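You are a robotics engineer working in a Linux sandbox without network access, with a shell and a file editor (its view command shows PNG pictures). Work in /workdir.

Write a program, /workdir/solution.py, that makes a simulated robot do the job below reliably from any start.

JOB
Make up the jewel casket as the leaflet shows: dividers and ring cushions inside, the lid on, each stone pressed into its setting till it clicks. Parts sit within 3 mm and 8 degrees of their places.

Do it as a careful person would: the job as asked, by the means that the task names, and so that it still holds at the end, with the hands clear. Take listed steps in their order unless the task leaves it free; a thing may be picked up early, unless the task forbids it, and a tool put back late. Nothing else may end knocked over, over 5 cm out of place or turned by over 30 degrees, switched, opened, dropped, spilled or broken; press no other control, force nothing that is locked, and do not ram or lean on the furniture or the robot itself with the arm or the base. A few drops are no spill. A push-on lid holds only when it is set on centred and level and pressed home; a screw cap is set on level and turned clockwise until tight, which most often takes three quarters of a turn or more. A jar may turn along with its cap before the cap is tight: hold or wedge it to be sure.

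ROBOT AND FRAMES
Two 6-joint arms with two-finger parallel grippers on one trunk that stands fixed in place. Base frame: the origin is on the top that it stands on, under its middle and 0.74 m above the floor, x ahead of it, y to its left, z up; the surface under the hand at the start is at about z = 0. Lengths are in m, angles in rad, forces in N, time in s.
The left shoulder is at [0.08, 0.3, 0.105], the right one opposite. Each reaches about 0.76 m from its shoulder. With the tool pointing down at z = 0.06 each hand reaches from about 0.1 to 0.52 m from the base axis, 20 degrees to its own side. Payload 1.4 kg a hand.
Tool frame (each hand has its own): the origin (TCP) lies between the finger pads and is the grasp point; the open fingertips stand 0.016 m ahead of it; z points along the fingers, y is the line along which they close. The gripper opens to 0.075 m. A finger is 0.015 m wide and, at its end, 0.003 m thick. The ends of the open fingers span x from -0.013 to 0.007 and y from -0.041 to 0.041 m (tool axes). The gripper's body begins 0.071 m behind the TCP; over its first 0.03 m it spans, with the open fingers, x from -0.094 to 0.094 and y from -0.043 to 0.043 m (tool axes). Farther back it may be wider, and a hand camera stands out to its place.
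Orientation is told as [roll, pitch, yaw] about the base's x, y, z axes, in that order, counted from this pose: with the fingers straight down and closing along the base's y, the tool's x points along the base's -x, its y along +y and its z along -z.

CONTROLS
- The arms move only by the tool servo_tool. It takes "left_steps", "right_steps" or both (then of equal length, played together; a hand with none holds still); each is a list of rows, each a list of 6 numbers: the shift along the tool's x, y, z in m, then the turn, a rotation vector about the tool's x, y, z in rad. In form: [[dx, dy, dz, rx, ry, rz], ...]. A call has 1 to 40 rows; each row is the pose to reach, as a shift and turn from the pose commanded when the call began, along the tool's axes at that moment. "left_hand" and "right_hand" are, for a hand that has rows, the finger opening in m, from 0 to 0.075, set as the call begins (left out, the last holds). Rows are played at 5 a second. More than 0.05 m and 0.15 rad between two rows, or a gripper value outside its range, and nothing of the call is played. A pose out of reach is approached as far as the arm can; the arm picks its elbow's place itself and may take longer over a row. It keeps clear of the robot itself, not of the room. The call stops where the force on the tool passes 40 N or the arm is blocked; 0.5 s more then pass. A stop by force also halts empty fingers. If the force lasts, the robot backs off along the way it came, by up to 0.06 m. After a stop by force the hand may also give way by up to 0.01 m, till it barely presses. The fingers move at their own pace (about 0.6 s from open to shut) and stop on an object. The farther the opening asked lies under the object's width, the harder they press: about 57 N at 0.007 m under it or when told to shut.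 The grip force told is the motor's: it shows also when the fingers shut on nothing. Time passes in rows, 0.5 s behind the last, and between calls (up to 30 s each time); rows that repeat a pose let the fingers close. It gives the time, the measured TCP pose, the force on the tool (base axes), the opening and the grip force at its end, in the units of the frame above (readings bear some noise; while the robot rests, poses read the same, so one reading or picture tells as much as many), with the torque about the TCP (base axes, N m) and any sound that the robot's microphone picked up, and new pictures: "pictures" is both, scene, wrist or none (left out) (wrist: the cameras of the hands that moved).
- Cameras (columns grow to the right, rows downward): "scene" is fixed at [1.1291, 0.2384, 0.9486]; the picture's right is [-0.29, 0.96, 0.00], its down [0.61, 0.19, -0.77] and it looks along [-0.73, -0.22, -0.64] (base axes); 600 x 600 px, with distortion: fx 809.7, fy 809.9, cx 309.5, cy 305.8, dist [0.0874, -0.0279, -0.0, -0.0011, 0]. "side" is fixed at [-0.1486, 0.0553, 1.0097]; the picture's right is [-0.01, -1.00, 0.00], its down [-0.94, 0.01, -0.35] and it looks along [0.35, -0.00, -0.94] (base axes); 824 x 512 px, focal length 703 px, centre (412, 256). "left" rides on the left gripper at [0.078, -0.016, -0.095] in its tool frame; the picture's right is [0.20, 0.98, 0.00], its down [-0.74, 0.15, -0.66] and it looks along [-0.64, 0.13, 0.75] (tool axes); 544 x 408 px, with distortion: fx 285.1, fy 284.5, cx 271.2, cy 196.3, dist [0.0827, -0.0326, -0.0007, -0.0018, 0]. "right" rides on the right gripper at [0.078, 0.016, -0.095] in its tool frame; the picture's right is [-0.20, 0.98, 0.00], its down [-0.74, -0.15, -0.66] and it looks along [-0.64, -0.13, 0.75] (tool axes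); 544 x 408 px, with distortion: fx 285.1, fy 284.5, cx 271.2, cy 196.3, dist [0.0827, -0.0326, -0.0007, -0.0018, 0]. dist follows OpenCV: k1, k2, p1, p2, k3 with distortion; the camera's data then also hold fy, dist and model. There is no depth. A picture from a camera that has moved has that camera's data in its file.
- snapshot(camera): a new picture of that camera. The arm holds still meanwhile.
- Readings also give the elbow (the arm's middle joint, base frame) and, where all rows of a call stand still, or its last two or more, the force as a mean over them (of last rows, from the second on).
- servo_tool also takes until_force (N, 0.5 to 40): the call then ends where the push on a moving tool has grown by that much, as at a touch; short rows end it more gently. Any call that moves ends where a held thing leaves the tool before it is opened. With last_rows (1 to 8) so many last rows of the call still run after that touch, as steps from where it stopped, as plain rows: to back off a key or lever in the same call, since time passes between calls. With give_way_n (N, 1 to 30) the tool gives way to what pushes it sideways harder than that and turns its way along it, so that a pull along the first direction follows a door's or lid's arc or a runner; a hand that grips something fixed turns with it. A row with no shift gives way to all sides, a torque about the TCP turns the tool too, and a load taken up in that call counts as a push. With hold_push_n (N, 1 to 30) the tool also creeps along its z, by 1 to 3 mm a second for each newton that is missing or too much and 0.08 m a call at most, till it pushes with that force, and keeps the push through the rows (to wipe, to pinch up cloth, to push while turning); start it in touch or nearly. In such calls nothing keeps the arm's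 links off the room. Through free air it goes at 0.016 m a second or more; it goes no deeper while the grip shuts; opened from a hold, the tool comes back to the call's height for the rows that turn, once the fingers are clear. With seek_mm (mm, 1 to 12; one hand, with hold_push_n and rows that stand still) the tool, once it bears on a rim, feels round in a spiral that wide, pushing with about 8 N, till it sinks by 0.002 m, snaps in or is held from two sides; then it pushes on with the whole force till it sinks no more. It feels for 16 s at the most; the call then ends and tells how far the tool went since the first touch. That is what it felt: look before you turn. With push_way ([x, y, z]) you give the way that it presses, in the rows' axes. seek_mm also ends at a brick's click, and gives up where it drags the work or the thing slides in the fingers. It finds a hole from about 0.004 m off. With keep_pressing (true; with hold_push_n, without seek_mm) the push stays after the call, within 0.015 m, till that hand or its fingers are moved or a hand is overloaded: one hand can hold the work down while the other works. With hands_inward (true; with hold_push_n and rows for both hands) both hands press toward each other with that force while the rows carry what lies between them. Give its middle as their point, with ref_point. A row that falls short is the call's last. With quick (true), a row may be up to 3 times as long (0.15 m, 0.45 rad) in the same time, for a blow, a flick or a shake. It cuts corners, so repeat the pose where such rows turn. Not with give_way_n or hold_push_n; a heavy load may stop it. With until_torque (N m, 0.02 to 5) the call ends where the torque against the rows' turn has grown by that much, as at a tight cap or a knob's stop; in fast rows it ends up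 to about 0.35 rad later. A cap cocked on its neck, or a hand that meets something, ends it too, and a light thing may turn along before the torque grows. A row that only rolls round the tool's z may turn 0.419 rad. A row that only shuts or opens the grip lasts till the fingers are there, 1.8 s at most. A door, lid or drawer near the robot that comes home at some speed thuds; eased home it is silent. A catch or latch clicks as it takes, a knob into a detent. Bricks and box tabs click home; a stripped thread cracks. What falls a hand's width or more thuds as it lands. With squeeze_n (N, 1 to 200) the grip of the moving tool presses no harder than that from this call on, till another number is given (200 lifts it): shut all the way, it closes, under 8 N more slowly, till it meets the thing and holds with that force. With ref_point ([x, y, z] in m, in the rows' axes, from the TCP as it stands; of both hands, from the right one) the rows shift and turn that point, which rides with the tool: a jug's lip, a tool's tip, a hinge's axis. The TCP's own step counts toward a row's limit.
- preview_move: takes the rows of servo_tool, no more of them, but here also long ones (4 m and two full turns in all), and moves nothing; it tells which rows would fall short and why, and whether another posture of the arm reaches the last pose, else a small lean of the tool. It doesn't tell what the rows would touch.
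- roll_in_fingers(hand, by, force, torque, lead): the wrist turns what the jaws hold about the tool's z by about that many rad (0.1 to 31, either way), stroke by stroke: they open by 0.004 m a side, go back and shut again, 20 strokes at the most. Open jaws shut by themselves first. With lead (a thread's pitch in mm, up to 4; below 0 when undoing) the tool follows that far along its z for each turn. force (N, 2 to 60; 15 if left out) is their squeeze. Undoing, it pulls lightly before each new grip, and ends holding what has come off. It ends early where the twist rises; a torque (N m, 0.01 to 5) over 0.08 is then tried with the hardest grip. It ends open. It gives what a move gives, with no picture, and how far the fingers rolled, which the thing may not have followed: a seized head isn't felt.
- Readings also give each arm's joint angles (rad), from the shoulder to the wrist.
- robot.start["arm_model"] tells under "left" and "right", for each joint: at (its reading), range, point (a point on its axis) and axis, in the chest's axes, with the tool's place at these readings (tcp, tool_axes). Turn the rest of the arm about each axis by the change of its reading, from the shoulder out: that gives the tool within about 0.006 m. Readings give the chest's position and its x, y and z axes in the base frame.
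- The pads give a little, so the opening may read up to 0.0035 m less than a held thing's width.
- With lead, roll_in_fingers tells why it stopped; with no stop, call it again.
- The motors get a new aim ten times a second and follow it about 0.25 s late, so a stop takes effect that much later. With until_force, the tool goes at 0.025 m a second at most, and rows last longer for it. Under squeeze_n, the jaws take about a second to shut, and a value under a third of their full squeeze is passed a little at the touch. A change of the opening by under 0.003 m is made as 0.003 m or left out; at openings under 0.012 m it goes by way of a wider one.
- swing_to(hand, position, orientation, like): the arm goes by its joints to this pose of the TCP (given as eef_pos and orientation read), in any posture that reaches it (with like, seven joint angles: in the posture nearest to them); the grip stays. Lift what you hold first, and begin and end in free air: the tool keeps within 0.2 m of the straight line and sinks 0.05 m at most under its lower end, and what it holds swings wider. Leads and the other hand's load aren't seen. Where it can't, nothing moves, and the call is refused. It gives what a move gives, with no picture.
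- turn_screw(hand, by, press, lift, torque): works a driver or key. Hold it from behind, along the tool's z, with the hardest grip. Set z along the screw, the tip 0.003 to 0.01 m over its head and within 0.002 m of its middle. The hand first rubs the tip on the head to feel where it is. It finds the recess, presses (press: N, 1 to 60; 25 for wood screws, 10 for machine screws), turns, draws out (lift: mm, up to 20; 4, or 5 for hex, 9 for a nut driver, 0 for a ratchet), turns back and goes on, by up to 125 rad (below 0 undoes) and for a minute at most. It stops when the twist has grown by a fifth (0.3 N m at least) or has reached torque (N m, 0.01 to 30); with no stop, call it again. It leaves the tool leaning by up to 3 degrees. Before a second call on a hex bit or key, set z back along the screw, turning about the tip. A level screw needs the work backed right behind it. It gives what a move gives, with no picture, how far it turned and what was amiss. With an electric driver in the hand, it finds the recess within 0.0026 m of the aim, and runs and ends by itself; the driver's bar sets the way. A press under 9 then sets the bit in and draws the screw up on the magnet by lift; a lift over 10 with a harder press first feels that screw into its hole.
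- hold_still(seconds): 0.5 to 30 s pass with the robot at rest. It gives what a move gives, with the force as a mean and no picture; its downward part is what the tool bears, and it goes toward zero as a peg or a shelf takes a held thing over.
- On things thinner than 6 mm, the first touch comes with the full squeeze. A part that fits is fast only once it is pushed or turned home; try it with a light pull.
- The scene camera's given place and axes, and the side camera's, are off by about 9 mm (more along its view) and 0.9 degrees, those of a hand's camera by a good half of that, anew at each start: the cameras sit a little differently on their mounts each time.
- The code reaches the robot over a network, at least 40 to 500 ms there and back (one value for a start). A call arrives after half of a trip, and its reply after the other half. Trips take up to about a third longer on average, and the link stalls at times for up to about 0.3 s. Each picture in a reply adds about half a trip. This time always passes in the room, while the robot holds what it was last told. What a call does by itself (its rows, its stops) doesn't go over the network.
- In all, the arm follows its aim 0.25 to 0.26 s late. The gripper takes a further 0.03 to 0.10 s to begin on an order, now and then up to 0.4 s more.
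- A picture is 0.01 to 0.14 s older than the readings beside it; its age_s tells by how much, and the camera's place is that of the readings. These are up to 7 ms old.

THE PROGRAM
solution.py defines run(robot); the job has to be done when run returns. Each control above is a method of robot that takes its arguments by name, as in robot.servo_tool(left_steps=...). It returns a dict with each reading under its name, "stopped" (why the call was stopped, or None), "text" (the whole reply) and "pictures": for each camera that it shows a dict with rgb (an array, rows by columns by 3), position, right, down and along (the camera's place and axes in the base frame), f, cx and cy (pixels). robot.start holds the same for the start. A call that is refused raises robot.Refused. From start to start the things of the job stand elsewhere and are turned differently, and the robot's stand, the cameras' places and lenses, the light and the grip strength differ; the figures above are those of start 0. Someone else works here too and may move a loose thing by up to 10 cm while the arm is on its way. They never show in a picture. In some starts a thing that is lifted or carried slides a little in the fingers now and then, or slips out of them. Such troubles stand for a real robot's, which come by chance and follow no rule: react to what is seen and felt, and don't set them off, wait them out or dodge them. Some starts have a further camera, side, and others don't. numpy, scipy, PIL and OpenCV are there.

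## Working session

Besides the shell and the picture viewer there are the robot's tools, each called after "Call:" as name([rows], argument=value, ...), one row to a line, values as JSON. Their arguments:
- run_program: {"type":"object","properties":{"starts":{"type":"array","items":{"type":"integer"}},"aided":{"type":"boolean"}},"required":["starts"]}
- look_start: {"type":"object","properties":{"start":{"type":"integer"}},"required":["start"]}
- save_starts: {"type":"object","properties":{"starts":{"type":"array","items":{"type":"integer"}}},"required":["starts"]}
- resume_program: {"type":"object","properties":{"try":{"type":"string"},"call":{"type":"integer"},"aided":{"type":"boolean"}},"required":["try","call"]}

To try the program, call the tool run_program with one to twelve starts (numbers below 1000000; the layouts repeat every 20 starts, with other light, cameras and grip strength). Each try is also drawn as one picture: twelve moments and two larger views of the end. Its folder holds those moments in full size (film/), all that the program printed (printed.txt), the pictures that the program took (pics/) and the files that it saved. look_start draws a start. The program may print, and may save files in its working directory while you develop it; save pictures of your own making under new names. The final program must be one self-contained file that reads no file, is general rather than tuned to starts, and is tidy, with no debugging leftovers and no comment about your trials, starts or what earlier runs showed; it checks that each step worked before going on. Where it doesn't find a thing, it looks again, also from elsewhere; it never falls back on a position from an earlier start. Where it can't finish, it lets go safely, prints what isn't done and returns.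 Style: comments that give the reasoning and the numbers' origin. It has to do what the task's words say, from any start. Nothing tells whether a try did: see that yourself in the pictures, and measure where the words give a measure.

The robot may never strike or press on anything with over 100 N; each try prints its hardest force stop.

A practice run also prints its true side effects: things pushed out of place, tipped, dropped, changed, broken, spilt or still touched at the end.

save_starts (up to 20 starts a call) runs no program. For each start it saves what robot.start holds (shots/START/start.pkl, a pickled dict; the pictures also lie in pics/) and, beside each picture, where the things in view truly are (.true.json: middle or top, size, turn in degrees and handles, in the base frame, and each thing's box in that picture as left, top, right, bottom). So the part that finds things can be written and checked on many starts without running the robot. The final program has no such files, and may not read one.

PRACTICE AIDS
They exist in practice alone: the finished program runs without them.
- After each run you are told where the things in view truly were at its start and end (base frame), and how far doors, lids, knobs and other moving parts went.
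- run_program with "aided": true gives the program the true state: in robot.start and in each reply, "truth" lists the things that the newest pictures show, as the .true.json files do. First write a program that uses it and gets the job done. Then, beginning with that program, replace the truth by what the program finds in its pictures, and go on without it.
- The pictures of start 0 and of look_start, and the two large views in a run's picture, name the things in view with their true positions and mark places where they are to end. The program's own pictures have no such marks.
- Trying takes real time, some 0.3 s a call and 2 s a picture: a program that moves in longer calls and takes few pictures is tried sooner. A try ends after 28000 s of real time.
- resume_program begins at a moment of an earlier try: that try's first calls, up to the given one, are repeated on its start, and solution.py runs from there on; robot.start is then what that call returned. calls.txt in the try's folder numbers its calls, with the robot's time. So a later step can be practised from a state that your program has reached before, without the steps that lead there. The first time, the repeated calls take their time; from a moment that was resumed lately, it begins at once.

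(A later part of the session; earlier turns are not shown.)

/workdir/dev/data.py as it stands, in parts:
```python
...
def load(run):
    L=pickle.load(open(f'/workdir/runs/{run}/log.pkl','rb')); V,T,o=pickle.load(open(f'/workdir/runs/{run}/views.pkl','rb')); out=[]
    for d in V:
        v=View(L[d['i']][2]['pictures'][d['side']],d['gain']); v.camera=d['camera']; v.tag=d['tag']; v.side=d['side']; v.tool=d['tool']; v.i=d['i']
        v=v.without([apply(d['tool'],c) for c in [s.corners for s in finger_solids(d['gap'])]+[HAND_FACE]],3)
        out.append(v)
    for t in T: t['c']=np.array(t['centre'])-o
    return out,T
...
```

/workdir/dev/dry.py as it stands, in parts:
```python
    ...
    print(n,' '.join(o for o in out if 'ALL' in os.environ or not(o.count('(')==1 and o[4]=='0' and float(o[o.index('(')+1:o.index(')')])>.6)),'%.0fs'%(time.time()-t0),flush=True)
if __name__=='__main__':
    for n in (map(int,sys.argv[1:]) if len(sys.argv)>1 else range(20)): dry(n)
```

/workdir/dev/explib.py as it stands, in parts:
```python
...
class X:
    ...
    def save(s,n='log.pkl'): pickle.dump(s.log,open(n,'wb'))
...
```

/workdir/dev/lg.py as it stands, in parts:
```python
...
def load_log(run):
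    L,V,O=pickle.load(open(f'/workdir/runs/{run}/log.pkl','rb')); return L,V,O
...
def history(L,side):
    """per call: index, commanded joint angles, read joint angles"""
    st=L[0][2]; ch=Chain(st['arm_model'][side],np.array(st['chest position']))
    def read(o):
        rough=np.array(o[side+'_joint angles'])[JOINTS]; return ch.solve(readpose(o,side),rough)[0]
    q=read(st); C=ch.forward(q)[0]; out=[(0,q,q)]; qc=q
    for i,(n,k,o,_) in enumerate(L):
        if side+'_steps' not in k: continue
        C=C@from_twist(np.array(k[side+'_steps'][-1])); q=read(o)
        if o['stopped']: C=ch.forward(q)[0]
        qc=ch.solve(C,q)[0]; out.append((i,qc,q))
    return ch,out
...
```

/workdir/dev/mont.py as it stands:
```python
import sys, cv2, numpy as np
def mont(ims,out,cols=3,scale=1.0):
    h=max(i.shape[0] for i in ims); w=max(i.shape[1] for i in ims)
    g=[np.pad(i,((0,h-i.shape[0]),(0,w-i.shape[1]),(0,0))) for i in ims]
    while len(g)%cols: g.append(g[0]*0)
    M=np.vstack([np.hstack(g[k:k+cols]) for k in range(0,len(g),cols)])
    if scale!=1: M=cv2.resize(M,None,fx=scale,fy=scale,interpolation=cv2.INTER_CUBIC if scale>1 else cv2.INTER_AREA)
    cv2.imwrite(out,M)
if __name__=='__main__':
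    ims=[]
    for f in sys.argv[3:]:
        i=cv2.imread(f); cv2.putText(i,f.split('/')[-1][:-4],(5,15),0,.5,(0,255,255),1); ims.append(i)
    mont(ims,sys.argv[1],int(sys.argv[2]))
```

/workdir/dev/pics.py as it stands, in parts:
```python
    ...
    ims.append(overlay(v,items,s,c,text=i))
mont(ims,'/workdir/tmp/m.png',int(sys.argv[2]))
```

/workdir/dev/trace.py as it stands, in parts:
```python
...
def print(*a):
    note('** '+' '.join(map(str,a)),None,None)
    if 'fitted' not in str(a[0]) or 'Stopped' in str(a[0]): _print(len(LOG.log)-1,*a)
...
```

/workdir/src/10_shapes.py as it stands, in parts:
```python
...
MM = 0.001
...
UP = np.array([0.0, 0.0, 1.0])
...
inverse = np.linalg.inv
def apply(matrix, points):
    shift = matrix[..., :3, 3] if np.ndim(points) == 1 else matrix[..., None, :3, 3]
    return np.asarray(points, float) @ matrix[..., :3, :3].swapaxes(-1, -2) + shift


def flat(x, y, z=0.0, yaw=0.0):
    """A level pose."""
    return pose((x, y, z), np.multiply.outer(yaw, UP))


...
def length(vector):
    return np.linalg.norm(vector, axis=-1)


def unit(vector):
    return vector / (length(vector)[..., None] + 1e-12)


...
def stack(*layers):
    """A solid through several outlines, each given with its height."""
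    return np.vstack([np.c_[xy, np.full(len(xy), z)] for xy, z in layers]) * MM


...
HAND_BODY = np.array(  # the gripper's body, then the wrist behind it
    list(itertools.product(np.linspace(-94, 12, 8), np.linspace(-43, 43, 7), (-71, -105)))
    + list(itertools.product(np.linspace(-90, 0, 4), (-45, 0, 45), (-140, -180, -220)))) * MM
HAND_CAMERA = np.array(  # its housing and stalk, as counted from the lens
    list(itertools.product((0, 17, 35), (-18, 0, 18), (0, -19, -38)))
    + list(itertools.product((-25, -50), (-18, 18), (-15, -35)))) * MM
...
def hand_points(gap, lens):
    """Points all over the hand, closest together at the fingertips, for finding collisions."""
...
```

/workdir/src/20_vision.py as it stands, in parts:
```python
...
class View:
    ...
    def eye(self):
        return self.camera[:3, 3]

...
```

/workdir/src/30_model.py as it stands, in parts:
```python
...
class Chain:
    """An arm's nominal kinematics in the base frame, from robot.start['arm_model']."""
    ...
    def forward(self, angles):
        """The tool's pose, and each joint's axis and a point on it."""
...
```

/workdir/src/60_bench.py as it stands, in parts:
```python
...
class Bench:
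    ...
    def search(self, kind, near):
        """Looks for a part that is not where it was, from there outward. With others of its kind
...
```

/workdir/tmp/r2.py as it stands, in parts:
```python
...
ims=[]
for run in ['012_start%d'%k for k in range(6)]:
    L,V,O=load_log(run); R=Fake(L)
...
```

Call:
run_program(starts=[0], aided=true)

```text
start 0: the program ran to its end; ended at 149 s after 540 calls; force stops 0; side effects: none; picture: runs/014_start0/film.png
truly, at the start (base frame, m): long divider middle [0.18, 0.202, 0.023], turned -90.0 degrees; short divider middle [0.275, 0.137, 0.023], turned 0.0 degrees; short divider middle [0.275, 0.192, 0.023], turned 0.0 degrees; ring cushion middle [0.319, 0.34, 0.01], turned 5.0 degrees; ring cushion middle [0.373, 0.263, 0.022], turned 162.0 degrees; casket lid middle [0.317, -0.148, 0.027], turned 165.0 degrees; round turquoise stone middle [0.171, -0.193, 0.019], turned -165.0 degrees; round turquoise stone middle [0.12, 0.004, 0.007], turned -2.0 degrees; round turquoise stone middle [0.334, 0.015, 0.019], turned -134.0 degrees; round turquoise stone middle [0.39, -0.327, 0.007], turned 124.0 degrees; oval carnelian stone middle [0.116, -0.094, 0.007], turned 39.0 degrees; oval carnelian stone middle [0.164, -0.317, 0.007], turned 158.0 degrees; square lapis stone middle [0.252, -0.278, 0.019], turned -131.0 degrees; square lapis stone middle [0.357, -0.276, 0.019], turned -128.0 degrees; round amethyst stone middle [0.431, -0.275, 0.008], turned -115.0 degrees; casket leaflet middle [0.511, 0.033, 0.133], turned -90.0 degrees
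truly, at the end (base frame, m): long divider middle [0.18, 0.202, 0.023], turned -90.0 degrees; short divider middle [0.275, 0.137, 0.023], turned 0.0 degrees; short divider middle [0.275, 0.192, 0.023], turned 0.0 degrees; ring cushion middle [0.319, 0.34, 0.01], turned 5.0 degrees; ring cushion middle [0.373, 0.263, 0.022], turned 162.0 degrees; casket lid middle [0.317, -0.148, 0.027], turned 165.0 degrees; round turquoise stone middle [0.171, -0.193, 0.019], turned -165.0 degrees; round turquoise stone middle [0.12, 0.004, 0.007], turned -2.0 degrees; round turquoise stone middle [0.334, 0.015, 0.019], turned -134.0 degrees; round turquoise stone middle [0.39, -0.327, 0.007], turned 124.0 degrees; oval carnelian stone middle [0.116, -0.094, 0.007], turned 39.0 degrees; oval carnelian stone middle [0.164, -0.317, 0.007], turned 158.0 degrees; square lapis stone middle [0.252, -0.278, 0.019], turned -131.0 degrees; square lapis stone middle [0.357, -0.276, 0.019], turned -128.0 degrees; round amethyst stone middle [0.431, -0.275, 0.008], turned -115.0 degrees; casket leaflet middle [0.511, 0.033, 0.133], turned -90.0 degrees
dict_keys(['stopped', 'text', 'right hand would fall short', 'truth', 'pictures']) right hand would fall short: row 21, 22, 23, 24, 25, 26, 27, 28, 29, 30, 31, 32, 33, 34, 35, 36 (row 21: the arm would meet the robot's body; short by 0.009 m and 0.0 rad; no clear posture reaches the last pose from here)
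dict_keys(['stopped', 'text', 'right hand would fall short', 'truth', 'pictures']) right hand would fall short: row 32, 33, 34, 35, 36, 37 (row 32: the arm would meet the robot's body; short by 0.008 m and 0.0 rad; no clear posture reaches the last pose from here)
dict_keys(['stopped', 'text', 'right hand would fall short', 'truth', 'pictures']) right hand would fall short: row 23, 24, 25, 26, 27, 28, 29, 30, 31, 32, 33, 34, 35, 36, 37, 38, 39 (row 23: the arm would meet the robot's body; short by 0.004 m and 0.0 rad; no clear posture reaches the last pose from here)
dict_keys(['stopped', 'text', 'left hand would fall short', 'truth', 'pictures']) left hand would fall short: row 18, 19, 20, 21, 22, 23, 24, 25, 26, 27, 28 (row 18: the arm would meet the robot's body; short by 0.004 m and 0.0 rad; no clear posture reaches the last pose from here)
dict_keys(['stopped', 'text', 'left hand would fall short', 'truth', 'pictures']) left hand would fall short: row 22, 23, 24, 25, 26, 27, 28, 29, 30, 31, 32, 33, 34, 35, 36, 37, 38, 39 (row 22: the arm would meet the robot's body; short by 0.007 m and 0.0 rad; no clear posture reaches the last pose from here)
dict_keys(['stopped', 'text', 'left hand would fall short', 'truth', 'pictures']) left hand would fall short: row 3, 4, 5, 6, 7, 8, 9, 10, 11, 12, 13, 14, 15, 16, 17, 18, 19, 20, 21, 22, 23, 24, 25, 26, 27, 28, 29, 30, 31, 32, 33, 34, 35, 36, 37, 38, 39 (row 3: joint 6 at its end (1 is at the shoulder); short by 0.065 m and 2.217 rad; no clear posture reaches the last pose from here)
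calls 1 pics 4 cpu 3
```

```bash
cd /workdir && cat > dev/selffit.py <<'EOF'
from lg import *
import re,collections
D=pickle.load(open('/workdir/runs/014_start0/prev.pkl','rb')); st=load_log('014_start0')[0][0][2]
CH={s:Chain(st['arm_model'][s],np.array(st['chest position'])) for s in('left','right')}
B=[];FREE=[];cnt=collections.Counter()
for side,q,t in D:
    m=re.search(r'\(row (\d+): (.*?); short by ([\d.]+) m and ([\d.]+) rad',t)
    if not m: cnt['free']+=1; FREE+=[(side,x) for x in q[::2]]; continue
    k=int(m.group(1))-3; cnt[m.group(2)[:30]+('early' if k<1 else '')]+=1
    if 'meet' in m.group(2) and k>=2:
        s=float(m.group(3))/(.2/36); f=k-s; i=max(int(f),0); B.append((side,q[i]+(q[min(i+1,len(q)-1)]-q[i])*(f-i))); FREE+=[(side,x) for x in q[:max(i-1,0):2]]
if __name__=='__main__':
    print(cnt,len(B),len(FREE))
    import matplotlib; matplotlib.use('Agg'); import matplotlib.pyplot as plt
    fig,ax=plt.subplots(1,3,figsize=(15,5))
    for side,q in B:
        ch=CH[side]; T,a,p=ch.forward(q); foot=ch.points[0]*(1,1,0); r=length((T[:3,3]-foot)[:2])
        c=ax[0].scatter(q[5],r,c=T[2,3],vmin=0,vmax=.17,s=12,cmap='jet')
        ax[1].scatter(r,T[2,3],c=abs(q[5]),vmin=0,vmax=2,s=12,cmap='jet')
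        ax[2].scatter(q[1],q[2],c=abs(q[5]),vmin=0,vmax=2,s=12,cmap='jet')
    ax[0].set_title('roll vs r (z)');ax[1].set_title('r vs z (|roll|)');ax[2].set_title('q1 q2');plt.tight_layout();plt.savefig('/workdir/tmp/m.png',dpi=80)
    print(np.round(CH['right'].forward(np.array([0,0,2,1.2,np.pi/2,0]))[2],3))
EOF
python3 dev/selffit.py
```

```text
Counter({"the arm would meet the robot's": 390, 'free': 111, "the arm would meet the robot'searly": 30, 'joint 6 at its end (1 is at thearly': 9}) 388 4620Traceback (most recent call last):
  File "/workdir/dev/selffit.py", line 14, in <module>
    import matplotlib; matplotlib.use('Agg'); import matplotlib.pyplot as plt
    ^^^^^^^^^^^^^^^^^
ModuleNotFoundError: No module named 'matplotlib'
```

```bash
cd /workdir && cat >> dev/common.py <<'EOF'
def scatter(x,y,c=None,size=(420,380),title=''):
    x,y=np.asarray(x,float),np.asarray(y,float); im=np.full((size[1],size[0],3),255,np.uint8)
    n=lambda v:(v-v.min())/(np.ptp(v)+1e-12); col=cv2.applyColorMap((n(np.asarray(c,float))*255).astype(np.uint8)[None],cv2.COLORMAP_JET)[0] if c is not None else np.zeros((len(x),3))
    for a,b,k in zip(n(x),n(y),col): cv2.circle(im,(int(40+a*(size[0]-50)),int(size[1]-25-b*(size[1]-45))),2,tuple(int(u) for u in k),-1)
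    for t,p in ((title,(60,12)),('%.3g'%x.min(),(35,size[1]-8)),('%.3g'%x.max(),(size[0]-45,size[1]-8)),('%.3g'%y.min(),(0,size[1]-25)),('%.3g'%y.max(),(0,25))): cv2.putText(im,t,p,0,.4,(0,0,0),1)
    return im
EOF
cat > tmp/t2.py <<'EOF'
import sys; sys.path.insert(0,'/workdir/dev')
from selffit import *
R=[]
for side,q in B:
    ch=CH[side]; T,a,p=ch.forward(q); foot=ch.points[0]*(1,1,0); R.append(np.r_[length((T[:3,3]-foot)[:2]),T[2,3],q,side=='left'])
R=np.array(R)
cv2.imwrite('/workdir/tmp/m.png',np.hstack([scatter(R[:,7],R[:,0],R[:,1],title='roll vs r (z)'),scatter(R[:,0],R[:,1],abs(R[:,7]),title='r vs z (|roll|)'),scatter(R[:,3],R[:,4],abs(R[:,7]),title='q1 q2 (|roll|)')]))
print(np.round(CH['right'].forward(np.array([0,0,2,1.2,np.pi/2,0]))[2],3),np.round(CH['right'].forward(np.array([0,0,2,1.2,np.pi/2,0]))[0],3))
EOF
python3 tmp/t2.py
```

```text
[[ 0.06  -0.3    0.064]
 [ 0.08  -0.3    0.105]
 [ 0.08  -0.3    0.369]
 [ 0.328 -0.3    0.322]
 [ 0.363 -0.3    0.245]
 [ 0.321 -0.3    0.212]] [[-0.998 -0.    -0.058  0.27 ]
 [-0.     1.     0.    -0.3  ]
 [ 0.058  0.    -0.998  0.084]
 [ 0.     0.     0.     1.   ]]
```

View /workdir/tmp/m.png

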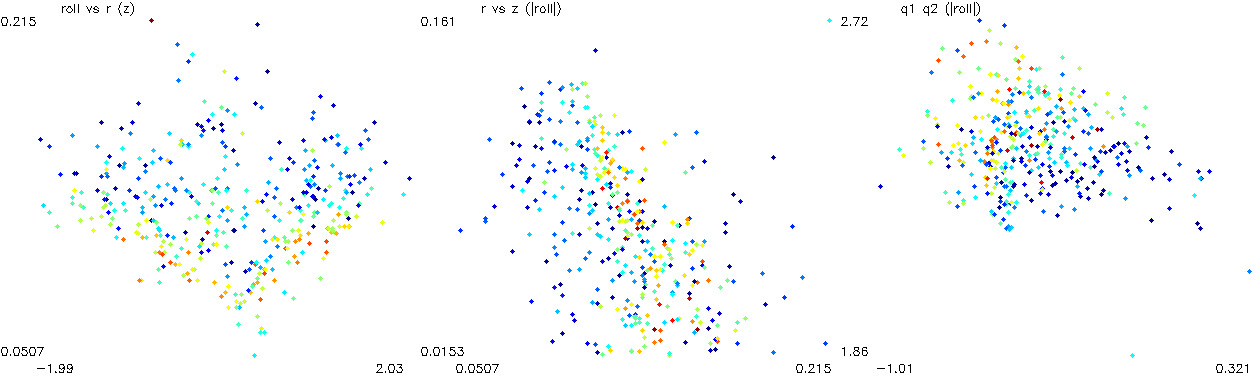

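```bash
cd /workdir && cat > tmp/t3.py <<'EOF'
import sys; sys.path.insert(0,'/workdir/dev')
from selffit import *
from scipy.optimize import least_squares
def prep(S):
    # tool pose in the frame of the turret (joint 0) and of the upper arm (joint 1); left arm mirrored in y
    A=[];U=[]
    for side,q in S:
        ch=CH[side]; T,a,p=ch.forward(q); az=q[0]*np.sign(ch.axes[0,2]); tur=flat(*p[0][:2],0,az)
        z=unit(p[2]-p[1]); y=tur[:3,1]; up=np.eye(4); up[:3,:3]=np.c_[np.cross(y,z),y,z]; up[:3,3]=p[1]
        M=np.diag([1,-1 if side=='left' else 1,1,1.])
        A.append(M@inverse(tur)@T@M); U.append(M@inverse(up)@T@M)
    return np.array(A),np.array(U)
AB,UB=prep(B); AF,UF=prep(FREE[::3])
def seg(P,a,b):
    d=b-a; t=np.clip((P-a)@d/(d@d),0,1); return length(P-a-t[...,None]*d)
H0=np.array([[95,16,-110,25],[60,16,-120,20],[-10,0,-90,40],[-70,0,-90,40],[-44,0,-150,35],[-44,0,-200,35],[0,35,-5,5],[0,-35,-5,5],[-10,45,-45,10],[-10,-45,-45,10],[-44,50,-90,20],[-44,-50,-90,20]],float)
C0=np.array([[0,0,0,0,0,50,50],[20,-25,105,20,25,105,45],[0,0,40,0,0,240,40]],float)
def dist(x,A,U,full=False):
    H=x[:H0.size].reshape(-1,4)*MM; C=x[H0.size:].reshape(-1,7)*MM
    PA,PU=apply(A,H[:,:3]),apply(U,H[:,:3])
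    d=np.stack([seg(PA if k<2 else PU,c[:3],c[3:6])-c[6]-H[:,3] for k,c in enumerate(C)],1)/MM
    return d if full else d.min((1,2))
x0=np.r_[H0.ravel(),C0.ravel()]
def res(x): return np.r_[dist(x,AB,UB),np.minimum(dist(x,AF,UF),0),(x-x0)/25]
best=None; rng=np.random.default_rng(0)
for trial in range(5):
    r=least_squares(res,x0+rng.normal(size=len(x0))*(trial>0)*8,loss='soft_l1',f_scale=2,max_nfev=60)
    print(r.cost)
    if best is None or r.cost<best.cost: best=r
x=best.x; d=dist(x,AB,UB); print('boundary pct',np.percentile(d,[0,2,10,50,90,98,100]).round(1),'free min',np.percentile(dist(x,AF,UF),[0,1]).round(1))
print(x[:H0.size].reshape(-1,4).round(0)); print(x[H0.size:].reshape(-1,7).round(0))
F=dist(x,AB,UB,True).reshape(len(AB),-1).argmin(1); print(np.bincount(F,minlength=3*len(H0)).reshape(3,-1))
np.save('/workdir/tmp/selfx.npy',x)
EOF
time python3 tmp/t3.py
```

```text
1129.7669259980082
596.3320360653855
3259.575925266009
2785.34228937428
129.6540471080226
boundary pct [-1.4 -0.7 -0.4  0.   0.4  1.9  4.4] free min [-1.3 -0.4]
[[  -7.    5. -247.   51.]
 [  52.    8. -150.   -6.]
 [  -9.    1. -102.   35.]
 [ -71.    1.  -92.   38.]
 [ -43.    1. -151.   36.]
 [ -44.    0. -202.   36.]
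 [  -0.   41.  -21.    1.]
 [   1.  -37.  -15.    6.]
 [ -11.   31. -118.   14.]
 [  -2.  -48.  -68.   12.]
 [ -44.   -0. -240.   88.]
 [ -57.  -38. -250.   49.]]
[[  0.   0.   1.   0.   3.  63.  56.]
 [ 14. -18. 107.  36.   6. 118.  35.]
 [ -5. -32. 265.  -6.  27. 264. 169.]]
[[  0   0   0   0   0   0   0   0   0   0   0   0]
 [  0   0   1   0   0   0   0   5   1   8   0   0]
 [ 18   1   0   0   0   0   0   0   0   0 348   6]]
real	1m17.905s
user	1m38.866s
sys	0m5.590s
```

```bash
cd /workdir && python3 - <<'EOF'
s=open('dev/selffit.py').read()
s=s.replace("FREE+=[(side,x) for x in q[::2]]; continue","FREE+=[(side,x) for x in q[::-1][:9:4]]; MARG+=[0]*len(q[::-1][:9:4]); continue").replace("FREE+=[(side,x) for x in q[:max(i-1,0):2]]","js=[j for j in (i-2,i-6) if j>=0]; FREE+=[(side,q[j]) for j in js]; MARG+=[(f-j)*5.5*.4 for j in js]").replace("B=[];FREE=[]","B=[];MARG=[];FREE=[]")
s=s.split("if __name__")[0]; open('dev/selffit.py','w').write(s)
s=open('tmp/t3.py').read()
s=s.replace("prep(FREE[::3])","prep(FREE); MARG=np.array(MARG)").replace("np.minimum(dist(x,AF,UF),0)","np.minimum(dist(x,AF,UF)-MARG,0)").replace("(x-x0)/25","(x-x0)/12").replace("range(5)","range(6)")
open('tmp/t3.py','w').write(s)
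EOF
time python3 tmp/t3.py
```

```text
3632.923552279539
2934.4072880428216
3107.532975961198
3509.35046034072
3514.749026704513
2410.786486855909
boundary pct [ -7.   -3.5  -2.2   0.4   9.   22.9 102.1] free min [-5.5 -0.1]
[[  92.    7. -105.   -4.]
 [  67.   17. -122.   23.]
 [  -5.   44.  -70.   18.]
 [ -70.    0.  -89.   39.]
 [ -43.    0. -150.   35.]
 [ -44.    0. -200.   35.]
 [   9.   42.  -10.   -1.]
 [  -3.  -37.  -14.    9.]
 [ -19.   44.  -29.    5.]
 [ -58.  -58.  -63.    8.]
 [ -45.   46.  -74.   16.]
 [ -13.  -39.  -73.   25.]]
[[ -1. -30.  21. 106.  17.  63.   5.]
 [ 38.  -1. 109.  36.   2. 118.  35.]
 [ 38.  -2.  18.  -2.   0. 240.  23.]]
[[ 0  2  2  0  0  0  6 33  9  2  4  8]
 [ 4  8 32  0  0  0 25 45  8  6  5 38]
 [35 52 19  0  0  0  2  3  1  4  5 30]]
real	1m4.101s
user	1m27.123s
sys	0m3.916s
```

```bash
cd /workdir && cat > tmp/t4.py <<'EOF'
exec(open('/workdir/tmp/t3.py').read().split("def seg")[0])
H=hand_points(.075,np.array([78,16,-95])*MM); nf=len(H)-len(HAND_BODY)-len(HAND_CAMERA)
col=[(0,0,0)]*nf+[(255,0,0)]*len(HAND_BODY)+[(0,0,255)]*len(HAND_CAMERA)
def panel(P,i,j,sel,ri,rj,title,s=1.6):
    im=np.full((400,320,3),255,np.uint8)
    for g in range(-200,400,20):
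        cv2.line(im,(int((g-ri)*s),0),(int((g-ri)*s),400),(150,255,150) if g==0 else (235,235,235)); cv2.line(im,(0,int(400-(g-rj)*s)),(320,int(400-(g-rj)*s)),(150,255,150) if g==0 else (235,235,235))
    for a,b in zip(*np.nonzero(sel)):
        u,v=int((P[a,b,i]-ri)*s),int(400-(P[a,b,j]-rj)*s)
        if 0<=u<319 and 0<=v<399: im[v:v+2,u:u+2]=col[b]
    cv2.putText(im,title,(5,14),0,.45,(0,128,0),1); return im
PA=apply(AB,H)/MM; PU=apply(UB,H)/MM
ims=[panel(PA,0,2,abs(PA[...,1])<20,-40,0,'turret x-z |y|<20'),panel(PA,0,1,PA[...,2]<55,-40,-125,'turret x-y z<55'),panel(PA,0,1,abs(PA[...,2]-75)<15,-40,-125,'x-y z 60-90'),panel(PA,0,1,abs(PA[...,2]-110)<20,-40,-125,'x-y z 90-130'),
panel(PU,0,2,abs(PU[...,1])<20,-40,-20,'upper x-z'),panel(PU,0,1,abs(PU[...,2]-30)<20,-40,-125,'upper x-y z10-50'),panel(PU,0,1,abs(PU[...,2]-80)<30,-40,-125,'upper z50-110'),panel(PU,0,1,abs(PU[...,2]-150)<40,-40,-125,'upper z110-190')]
mont(ims,'/workdir/tmp/m.png',4)
EOF
python3 tmp/t4.py
```

```text
(no output)
```

View /workdir/tmp/m.png

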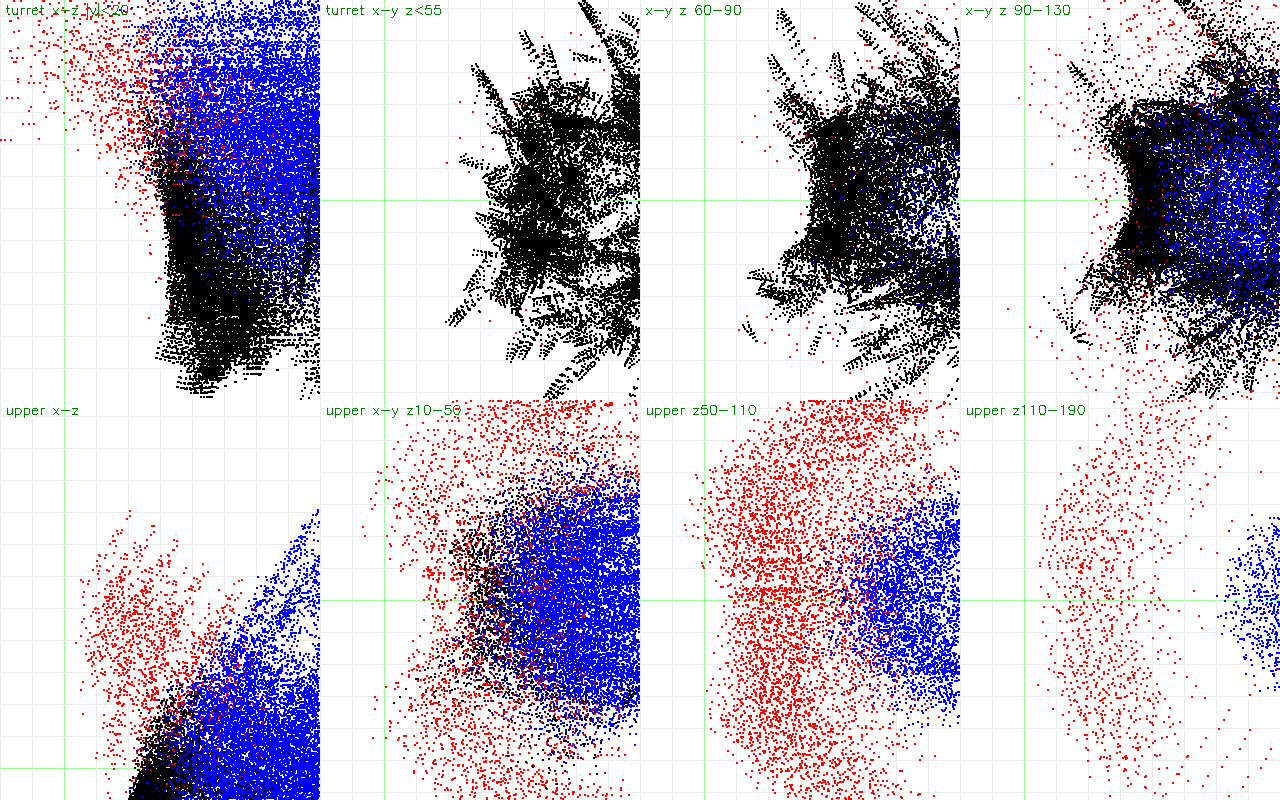

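```bash
cd /workdir && cat > tmp/t5.py <<'EOF'
exec(open('/workdir/tmp/t3.py').read().split("H0=")[0])
H=hand_points(.075,np.array([78,16,-95])*MM); nf=len(H)-len(HAND_BODY)-len(HAND_CAMERA)
F=H[:nf].reshape(2,12,5,2,3)[:,[0,5,8,9,10,11]][:,:,[0,2,4]].reshape(-1,3)
S0=np.array([[90,16,-115,20],[50,16,-125,15],[-44,0,-100,45]],float)
C0=np.array([[0,0,0,0,0,50,56],[20,-15,105,20,15,105,45],[0,0,40,0,0,240,30],[15,0,60,20,0,100,45]],float)
PB=(apply(AB,F),apply(UB,F)); PF=(apply(AF,F),apply(UF,F))
def dist(x,A,U,P,full=False):
    S=x[:S0.size].reshape(-1,4)*MM; C=x[S0.size:].reshape(-1,7)*MM; out=[]
    for k,c in enumerate(C):
        w=int(k==2); d=seg(apply((A,U)[w],S[:,:3]),c[:3],c[3:6])-c[6]-S[:,3]
        out.append(np.c_[d,seg(P[w],c[:3],c[3:6]).min(1)-c[6]])
    d=np.stack(out,1)/MM
    return d if full else d.min((1,2))
x0=np.r_[S0.ravel(),C0.ravel()]
def res(x): return np.r_[dist(x,AB,UB,PB),np.minimum(dist(x,AF,UF,PF)-MARG,0),(x-x0)/12]
r=least_squares(res,x0,loss='soft_l1',f_scale=2,max_nfev=40); x=r.x; print(r.cost)
d=dist(x,AB,UB,PB); print('boundary pct',np.percentile(d,[0,2,10,50,90,98,100]).round(1),'free min',np.percentile(dist(x,AF,UF,PF),[0,1]).round(1))
print(x[:S0.size].reshape(-1,4).round(0)); print(x[S0.size:].reshape(-1,7).round(0))
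G=dist(x,AB,UB,PB,True).reshape(len(AB),-1).argmin(1); print(np.bincount(G,minlength=16).reshape(4,-1))
for k in np.argsort(-d)[:14]: print(round(d[k]),B[k][0],B[k][1].round(2),(AB[k][:3,3]*1e3).round())
EOF
time python3 tmp/t5.py
```

```text
2984.7243103585433
boundary pct [-16.   -4.7  -2.3   0.5  12.1  23.4 100.1] free min [-7.7  0.5]
[[  74.   19. -119.   20.]
 [  47.   11. -135.   15.]
 [ -42.   -4. -126.   66.]]
[[  0.  -0.  -0.  43. -11.  45.  26.]
 [ 18.  -0. 110.  21.   2. 106.  49.]
 [ 28.  -1.  22. -15.   7. 238.  29.]
 [ 12.  27.  88.  93.   9.  97.   2.]]
[[  0   0   0  10]
 [ 12   0   2 154]
 [ 89   0   6  37]
 [  1   1  20  56]]
100 right [ 1.83 -0.1   1.86  1.45  1.89 -0.77] [198. -82. 161.]
42 left [-1.54  0.32  2.08  1.37  1.47  0.52] [142.  38.  46.]
34 right [-1.1  -0.16  2.37  1.11  1.73  0.48] [129.  -6.  36.]
31 right [-1.11 -0.29  2.36  1.16  1.86  0.89] [141. -15.  55.]
28 right [ 1.68 -0.13  2.53  0.91  2.05 -0.91] [ 137. -108.   29.]
25 right [ 1.44 -0.06  2.5   0.99  2.03 -0.98] [ 126. -106.   28.]
25 right [ 1.44 -0.11  2.32  1.22  1.71  0.56] [118.   0.  48.]
24 right [-1.06  0.03  2.24  1.31  1.45  0.25] [115.  31.  60.]
23 right [-1.84  0.14  2.32  1.11  1.25  0.62] [134.  77.  25.]
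23 right [1.2  0.14 2.19 1.35 1.54 0.06] [116.   8.  57.]
22 right [-0.79 -0.26  2.35  1.23  1.8  -0.9 ] [128. -72.  71.]
22 right [-0.95 -0.48  2.55  0.94  1.86  0.71] [140. -21.  30.]
22 right [ 1.29 -0.24  2.51  1.08  2.03 -1.  ] [ 118. -107.   53.]
21 left [-1.5  -0.21  2.4   1.13  1.68  1.5 ] [152.  25.  30.]
real	0m42.827s
user	0m38.140s
sys	0m7.757s
```

```bash
cd /workdir && cat > tmp/t6.py <<'EOF'
import sys; sys.path.insert(0,'/workdir/dev')
from selffit import *
from scipy.optimize import least_squares
MARG=np.array(MARG)
def prep(S):
    T=[];P=[];A=[]
    for side,q in S:
        t,a,p=CH[side].forward(q); M=np.diag([1,-1 if side=='left' else 1,1,1.]); T.append(M@t@M); P.append(p*np.diag(M)[:3]); A.append(a*np.diag(M)[:3])
    return np.array(T),np.array(P),np.array(A)
def seg(P,a,b):
    a,b=a[:,None],b[:,None]; d=b-a; t=np.clip(((P-a)*d).sum(-1)/(d*d).sum(-1),0,1); return length(P-a-t[...,None]*d)
H=hand_points(.075,np.array([78,16,-95])*MM); nf=len(H)-len(HAND_BODY)-len(HAND_CAMERA)
F=H[:nf+8*7*2]
DB,DF=prep(B),prep(FREE); PB,PF=apply(DB[0],F),apply(DF[0],F)
x0=np.array([74,19,-119,20, 50,56, 10,45, 30,0, 60,40,10],float)
def dist(x,D,PP,full=False):
    x=x*MM; T,P,A=D; cam=apply(T,x[None,:3]); foot=P[:,0]*(1,1,0); Y=np.array([0,1.,0])
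    caps=[(foot,foot+UP*x[4],x[5]),(P[:,1]-A[:,1]*x[6],P[:,1]+A[:,1]*x[6],x[7]),(P[:,1]+np.cross(A[:,1],unit(P[:,2]-P[:,1]))*x[9]*np.sign((np.cross(UP,A[:,1])*(foot-P[:,1])).sum(1))[:,None],P[:,2],x[8]),(foot-Y*x[10]+UP*x[12],foot+Y*x[10]+UP*x[12],x[11])]
    d=np.stack([np.c_[seg(cam,a,b)-r-x[3],seg(PP,a,b).min(1)-r] for a,b,r in caps],1)/MM
    return d if full else d.min((1,2))
def res(x): return np.r_[dist(x,DB,PB),np.minimum(dist(x,DF,PF)-MARG,0),(x-x0)/12]
r=least_squares(res,x0,loss='soft_l1',f_scale=2,max_nfev=30); x=r.x; print(r.cost,x.round(0))
d=dist(x,DB,PB); print('boundary pct',np.percentile(d,[0,2,10,50,90,98,100]).round(1))
G=dist(x,DB,PB,True).reshape(len(B),-1).argmin(1); print(np.bincount(G,minlength=8).reshape(4,-1).tolist())
for k in np.argsort(-d)[:14]: print(round(d[k]),G[k],B[k][0],B[k][1].round(2),((DB[0][k][:3,3]-DB[1][k][0]*(1,1,0))*1e3).round())
EOF
time python3 tmp/t6.py
```

```text
1720.0761025993575 [  82.   19. -110.   19.   50.   56.   -0.   50.   30.   10.   78.   45.   22.]
boundary pct [ -9.8  -5.3  -2.7   0.    6.2   9.4 106.7]
[[0, 1], [35, 214], [56, 0], [3, 79]]
107 4 right [ 1.83 -0.1   1.86  1.45  1.89 -0.77] [ 27. 213. 161.]
16 7 right [ 1.29 -0.24  2.51  1.08  2.03 -1.  ] [136.  83.  53.]
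13 7 right [ 0.96 -0.29  2.6   0.95  1.81 -1.12] [133.  54.  15.]
12 7 right [-1.35 -0.09  2.41  1.15  1.35  1.03] [  98. -103.   36.]
11 6 right [ 0.56 -0.57  2.71  0.42  1.73  0.38] [186. 104.  20.]
11 7 right [-1.14 -0.06  2.45  1.09  1.41  1.04] [107. -78.  19.]
11 7 left [ 0.92 -0.44  2.38  1.21  1.57  0.95] [ 50. 126.  72.]
9 4 right [ 0.3  -0.45  2.37  1.08  1.64 -0.37] [152.  18.  75.]
9 2 right [-0.9  -0.31  2.38  1.04  1.66 -0.37] [  70. -137.   53.]
9 7 right [ 1.68 -0.13  2.53  0.91  2.05 -0.91] [ 92. 147.  29.]
9 3 right [-0.56 -0.8   2.4   1.35  1.56 -1.61] [  82. -102.  105.]
9 7 left [-1.29 -0.48  2.48  1.15  1.57  1.28] [  78. -116.   53.]
9 3 right [-1.48 -0.61  2.41  1.33  1.57  1.62] [  56. -120.   83.]
9 7 left [ 0.93 -0.47  2.48  1.21  1.28  1.34] [  1. 152.  73.]
real	0m47.348s
user	0m42.621s
sys	0m6.307s
```

```bash
cd /workdir && python3 - <<'EOF'
import sys; sys.path.insert(0,'/workdir/dev')
from lg import *
import re,collections,glob
L,V,O=load_log('013_start0'); print([k for k in L[819][2] if not k.startswith(('left_','right_'))])
c=collections.Counter()
for f in sorted(glob.glob('/workdir/runs/01[13]_start*')):
    L,V,O=load_log(f.split('/')[-1]); s=[]
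    for i,(n,k,o,t) in enumerate(L):
        for key in o:
            if not key.startswith(('left_','right_')): c[key]+=1
            if 'out of reach' in key: s.append((i,re.search(r'\(row \d+: (.*)\)',o[key]).group(1).replace('the arm would meet the robot\'s body','body').replace('short by ','')))
    print(f[-10:],len(s),s[:5])
print(c)
EOF
```

```text
['stopped', 'text', 'time_s', 'right hand out of reach, approached as far as the arm can', "right joints allow a turn about the tool's z of", 'chest position', 'chest axes', 'truth', 'pictures']
011_start8 0 []
013_start0 90 [(819, 'body; 0.001 m and 0.122 rad'), (820, 'body; 0.004 m and 0.122 rad'), (824, 'body; 0.001 m and 0.07 rad'), (825, 'body; 0.005 m and 0.122 rad'), (828, 'body; 0.001 m and 0.122 rad')]
013_start1 0 []
013_start2 0 []
013_start3 0 []
013_start4 0 []
013_start5 92 [(583, 'body; 0.005 m and 0.017 rad'), (586, 'body; 0.01 m and 0.0 rad'), (587, 'body; 0.001 m and 0.087 rad'), (588, 'body; 0.006 m and 0.087 rad'), (592, 'body; 0.001 m and 0.07 rad')]
Counter({'stopped': 7872, 'text': 7872, 'truth': 7872, 'pictures': 7872, 'time_s': 7137, 'chest position': 7137, 'chest axes': 7137, "right joints allow a turn about the tool's z of": 3272, "left joints allow a turn about the tool's z of": 2952, 'taken': 735, 'stops so far': 613, 'right hand out of reach, approached as far as the arm can': 182, 'heard': 41, 'arm_model': 7, 'stopped in row 3 (left hand)': 2, 'stopped in row 4 (right hand)': 1, 'stopped in row 3 (right hand)': 1})
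```

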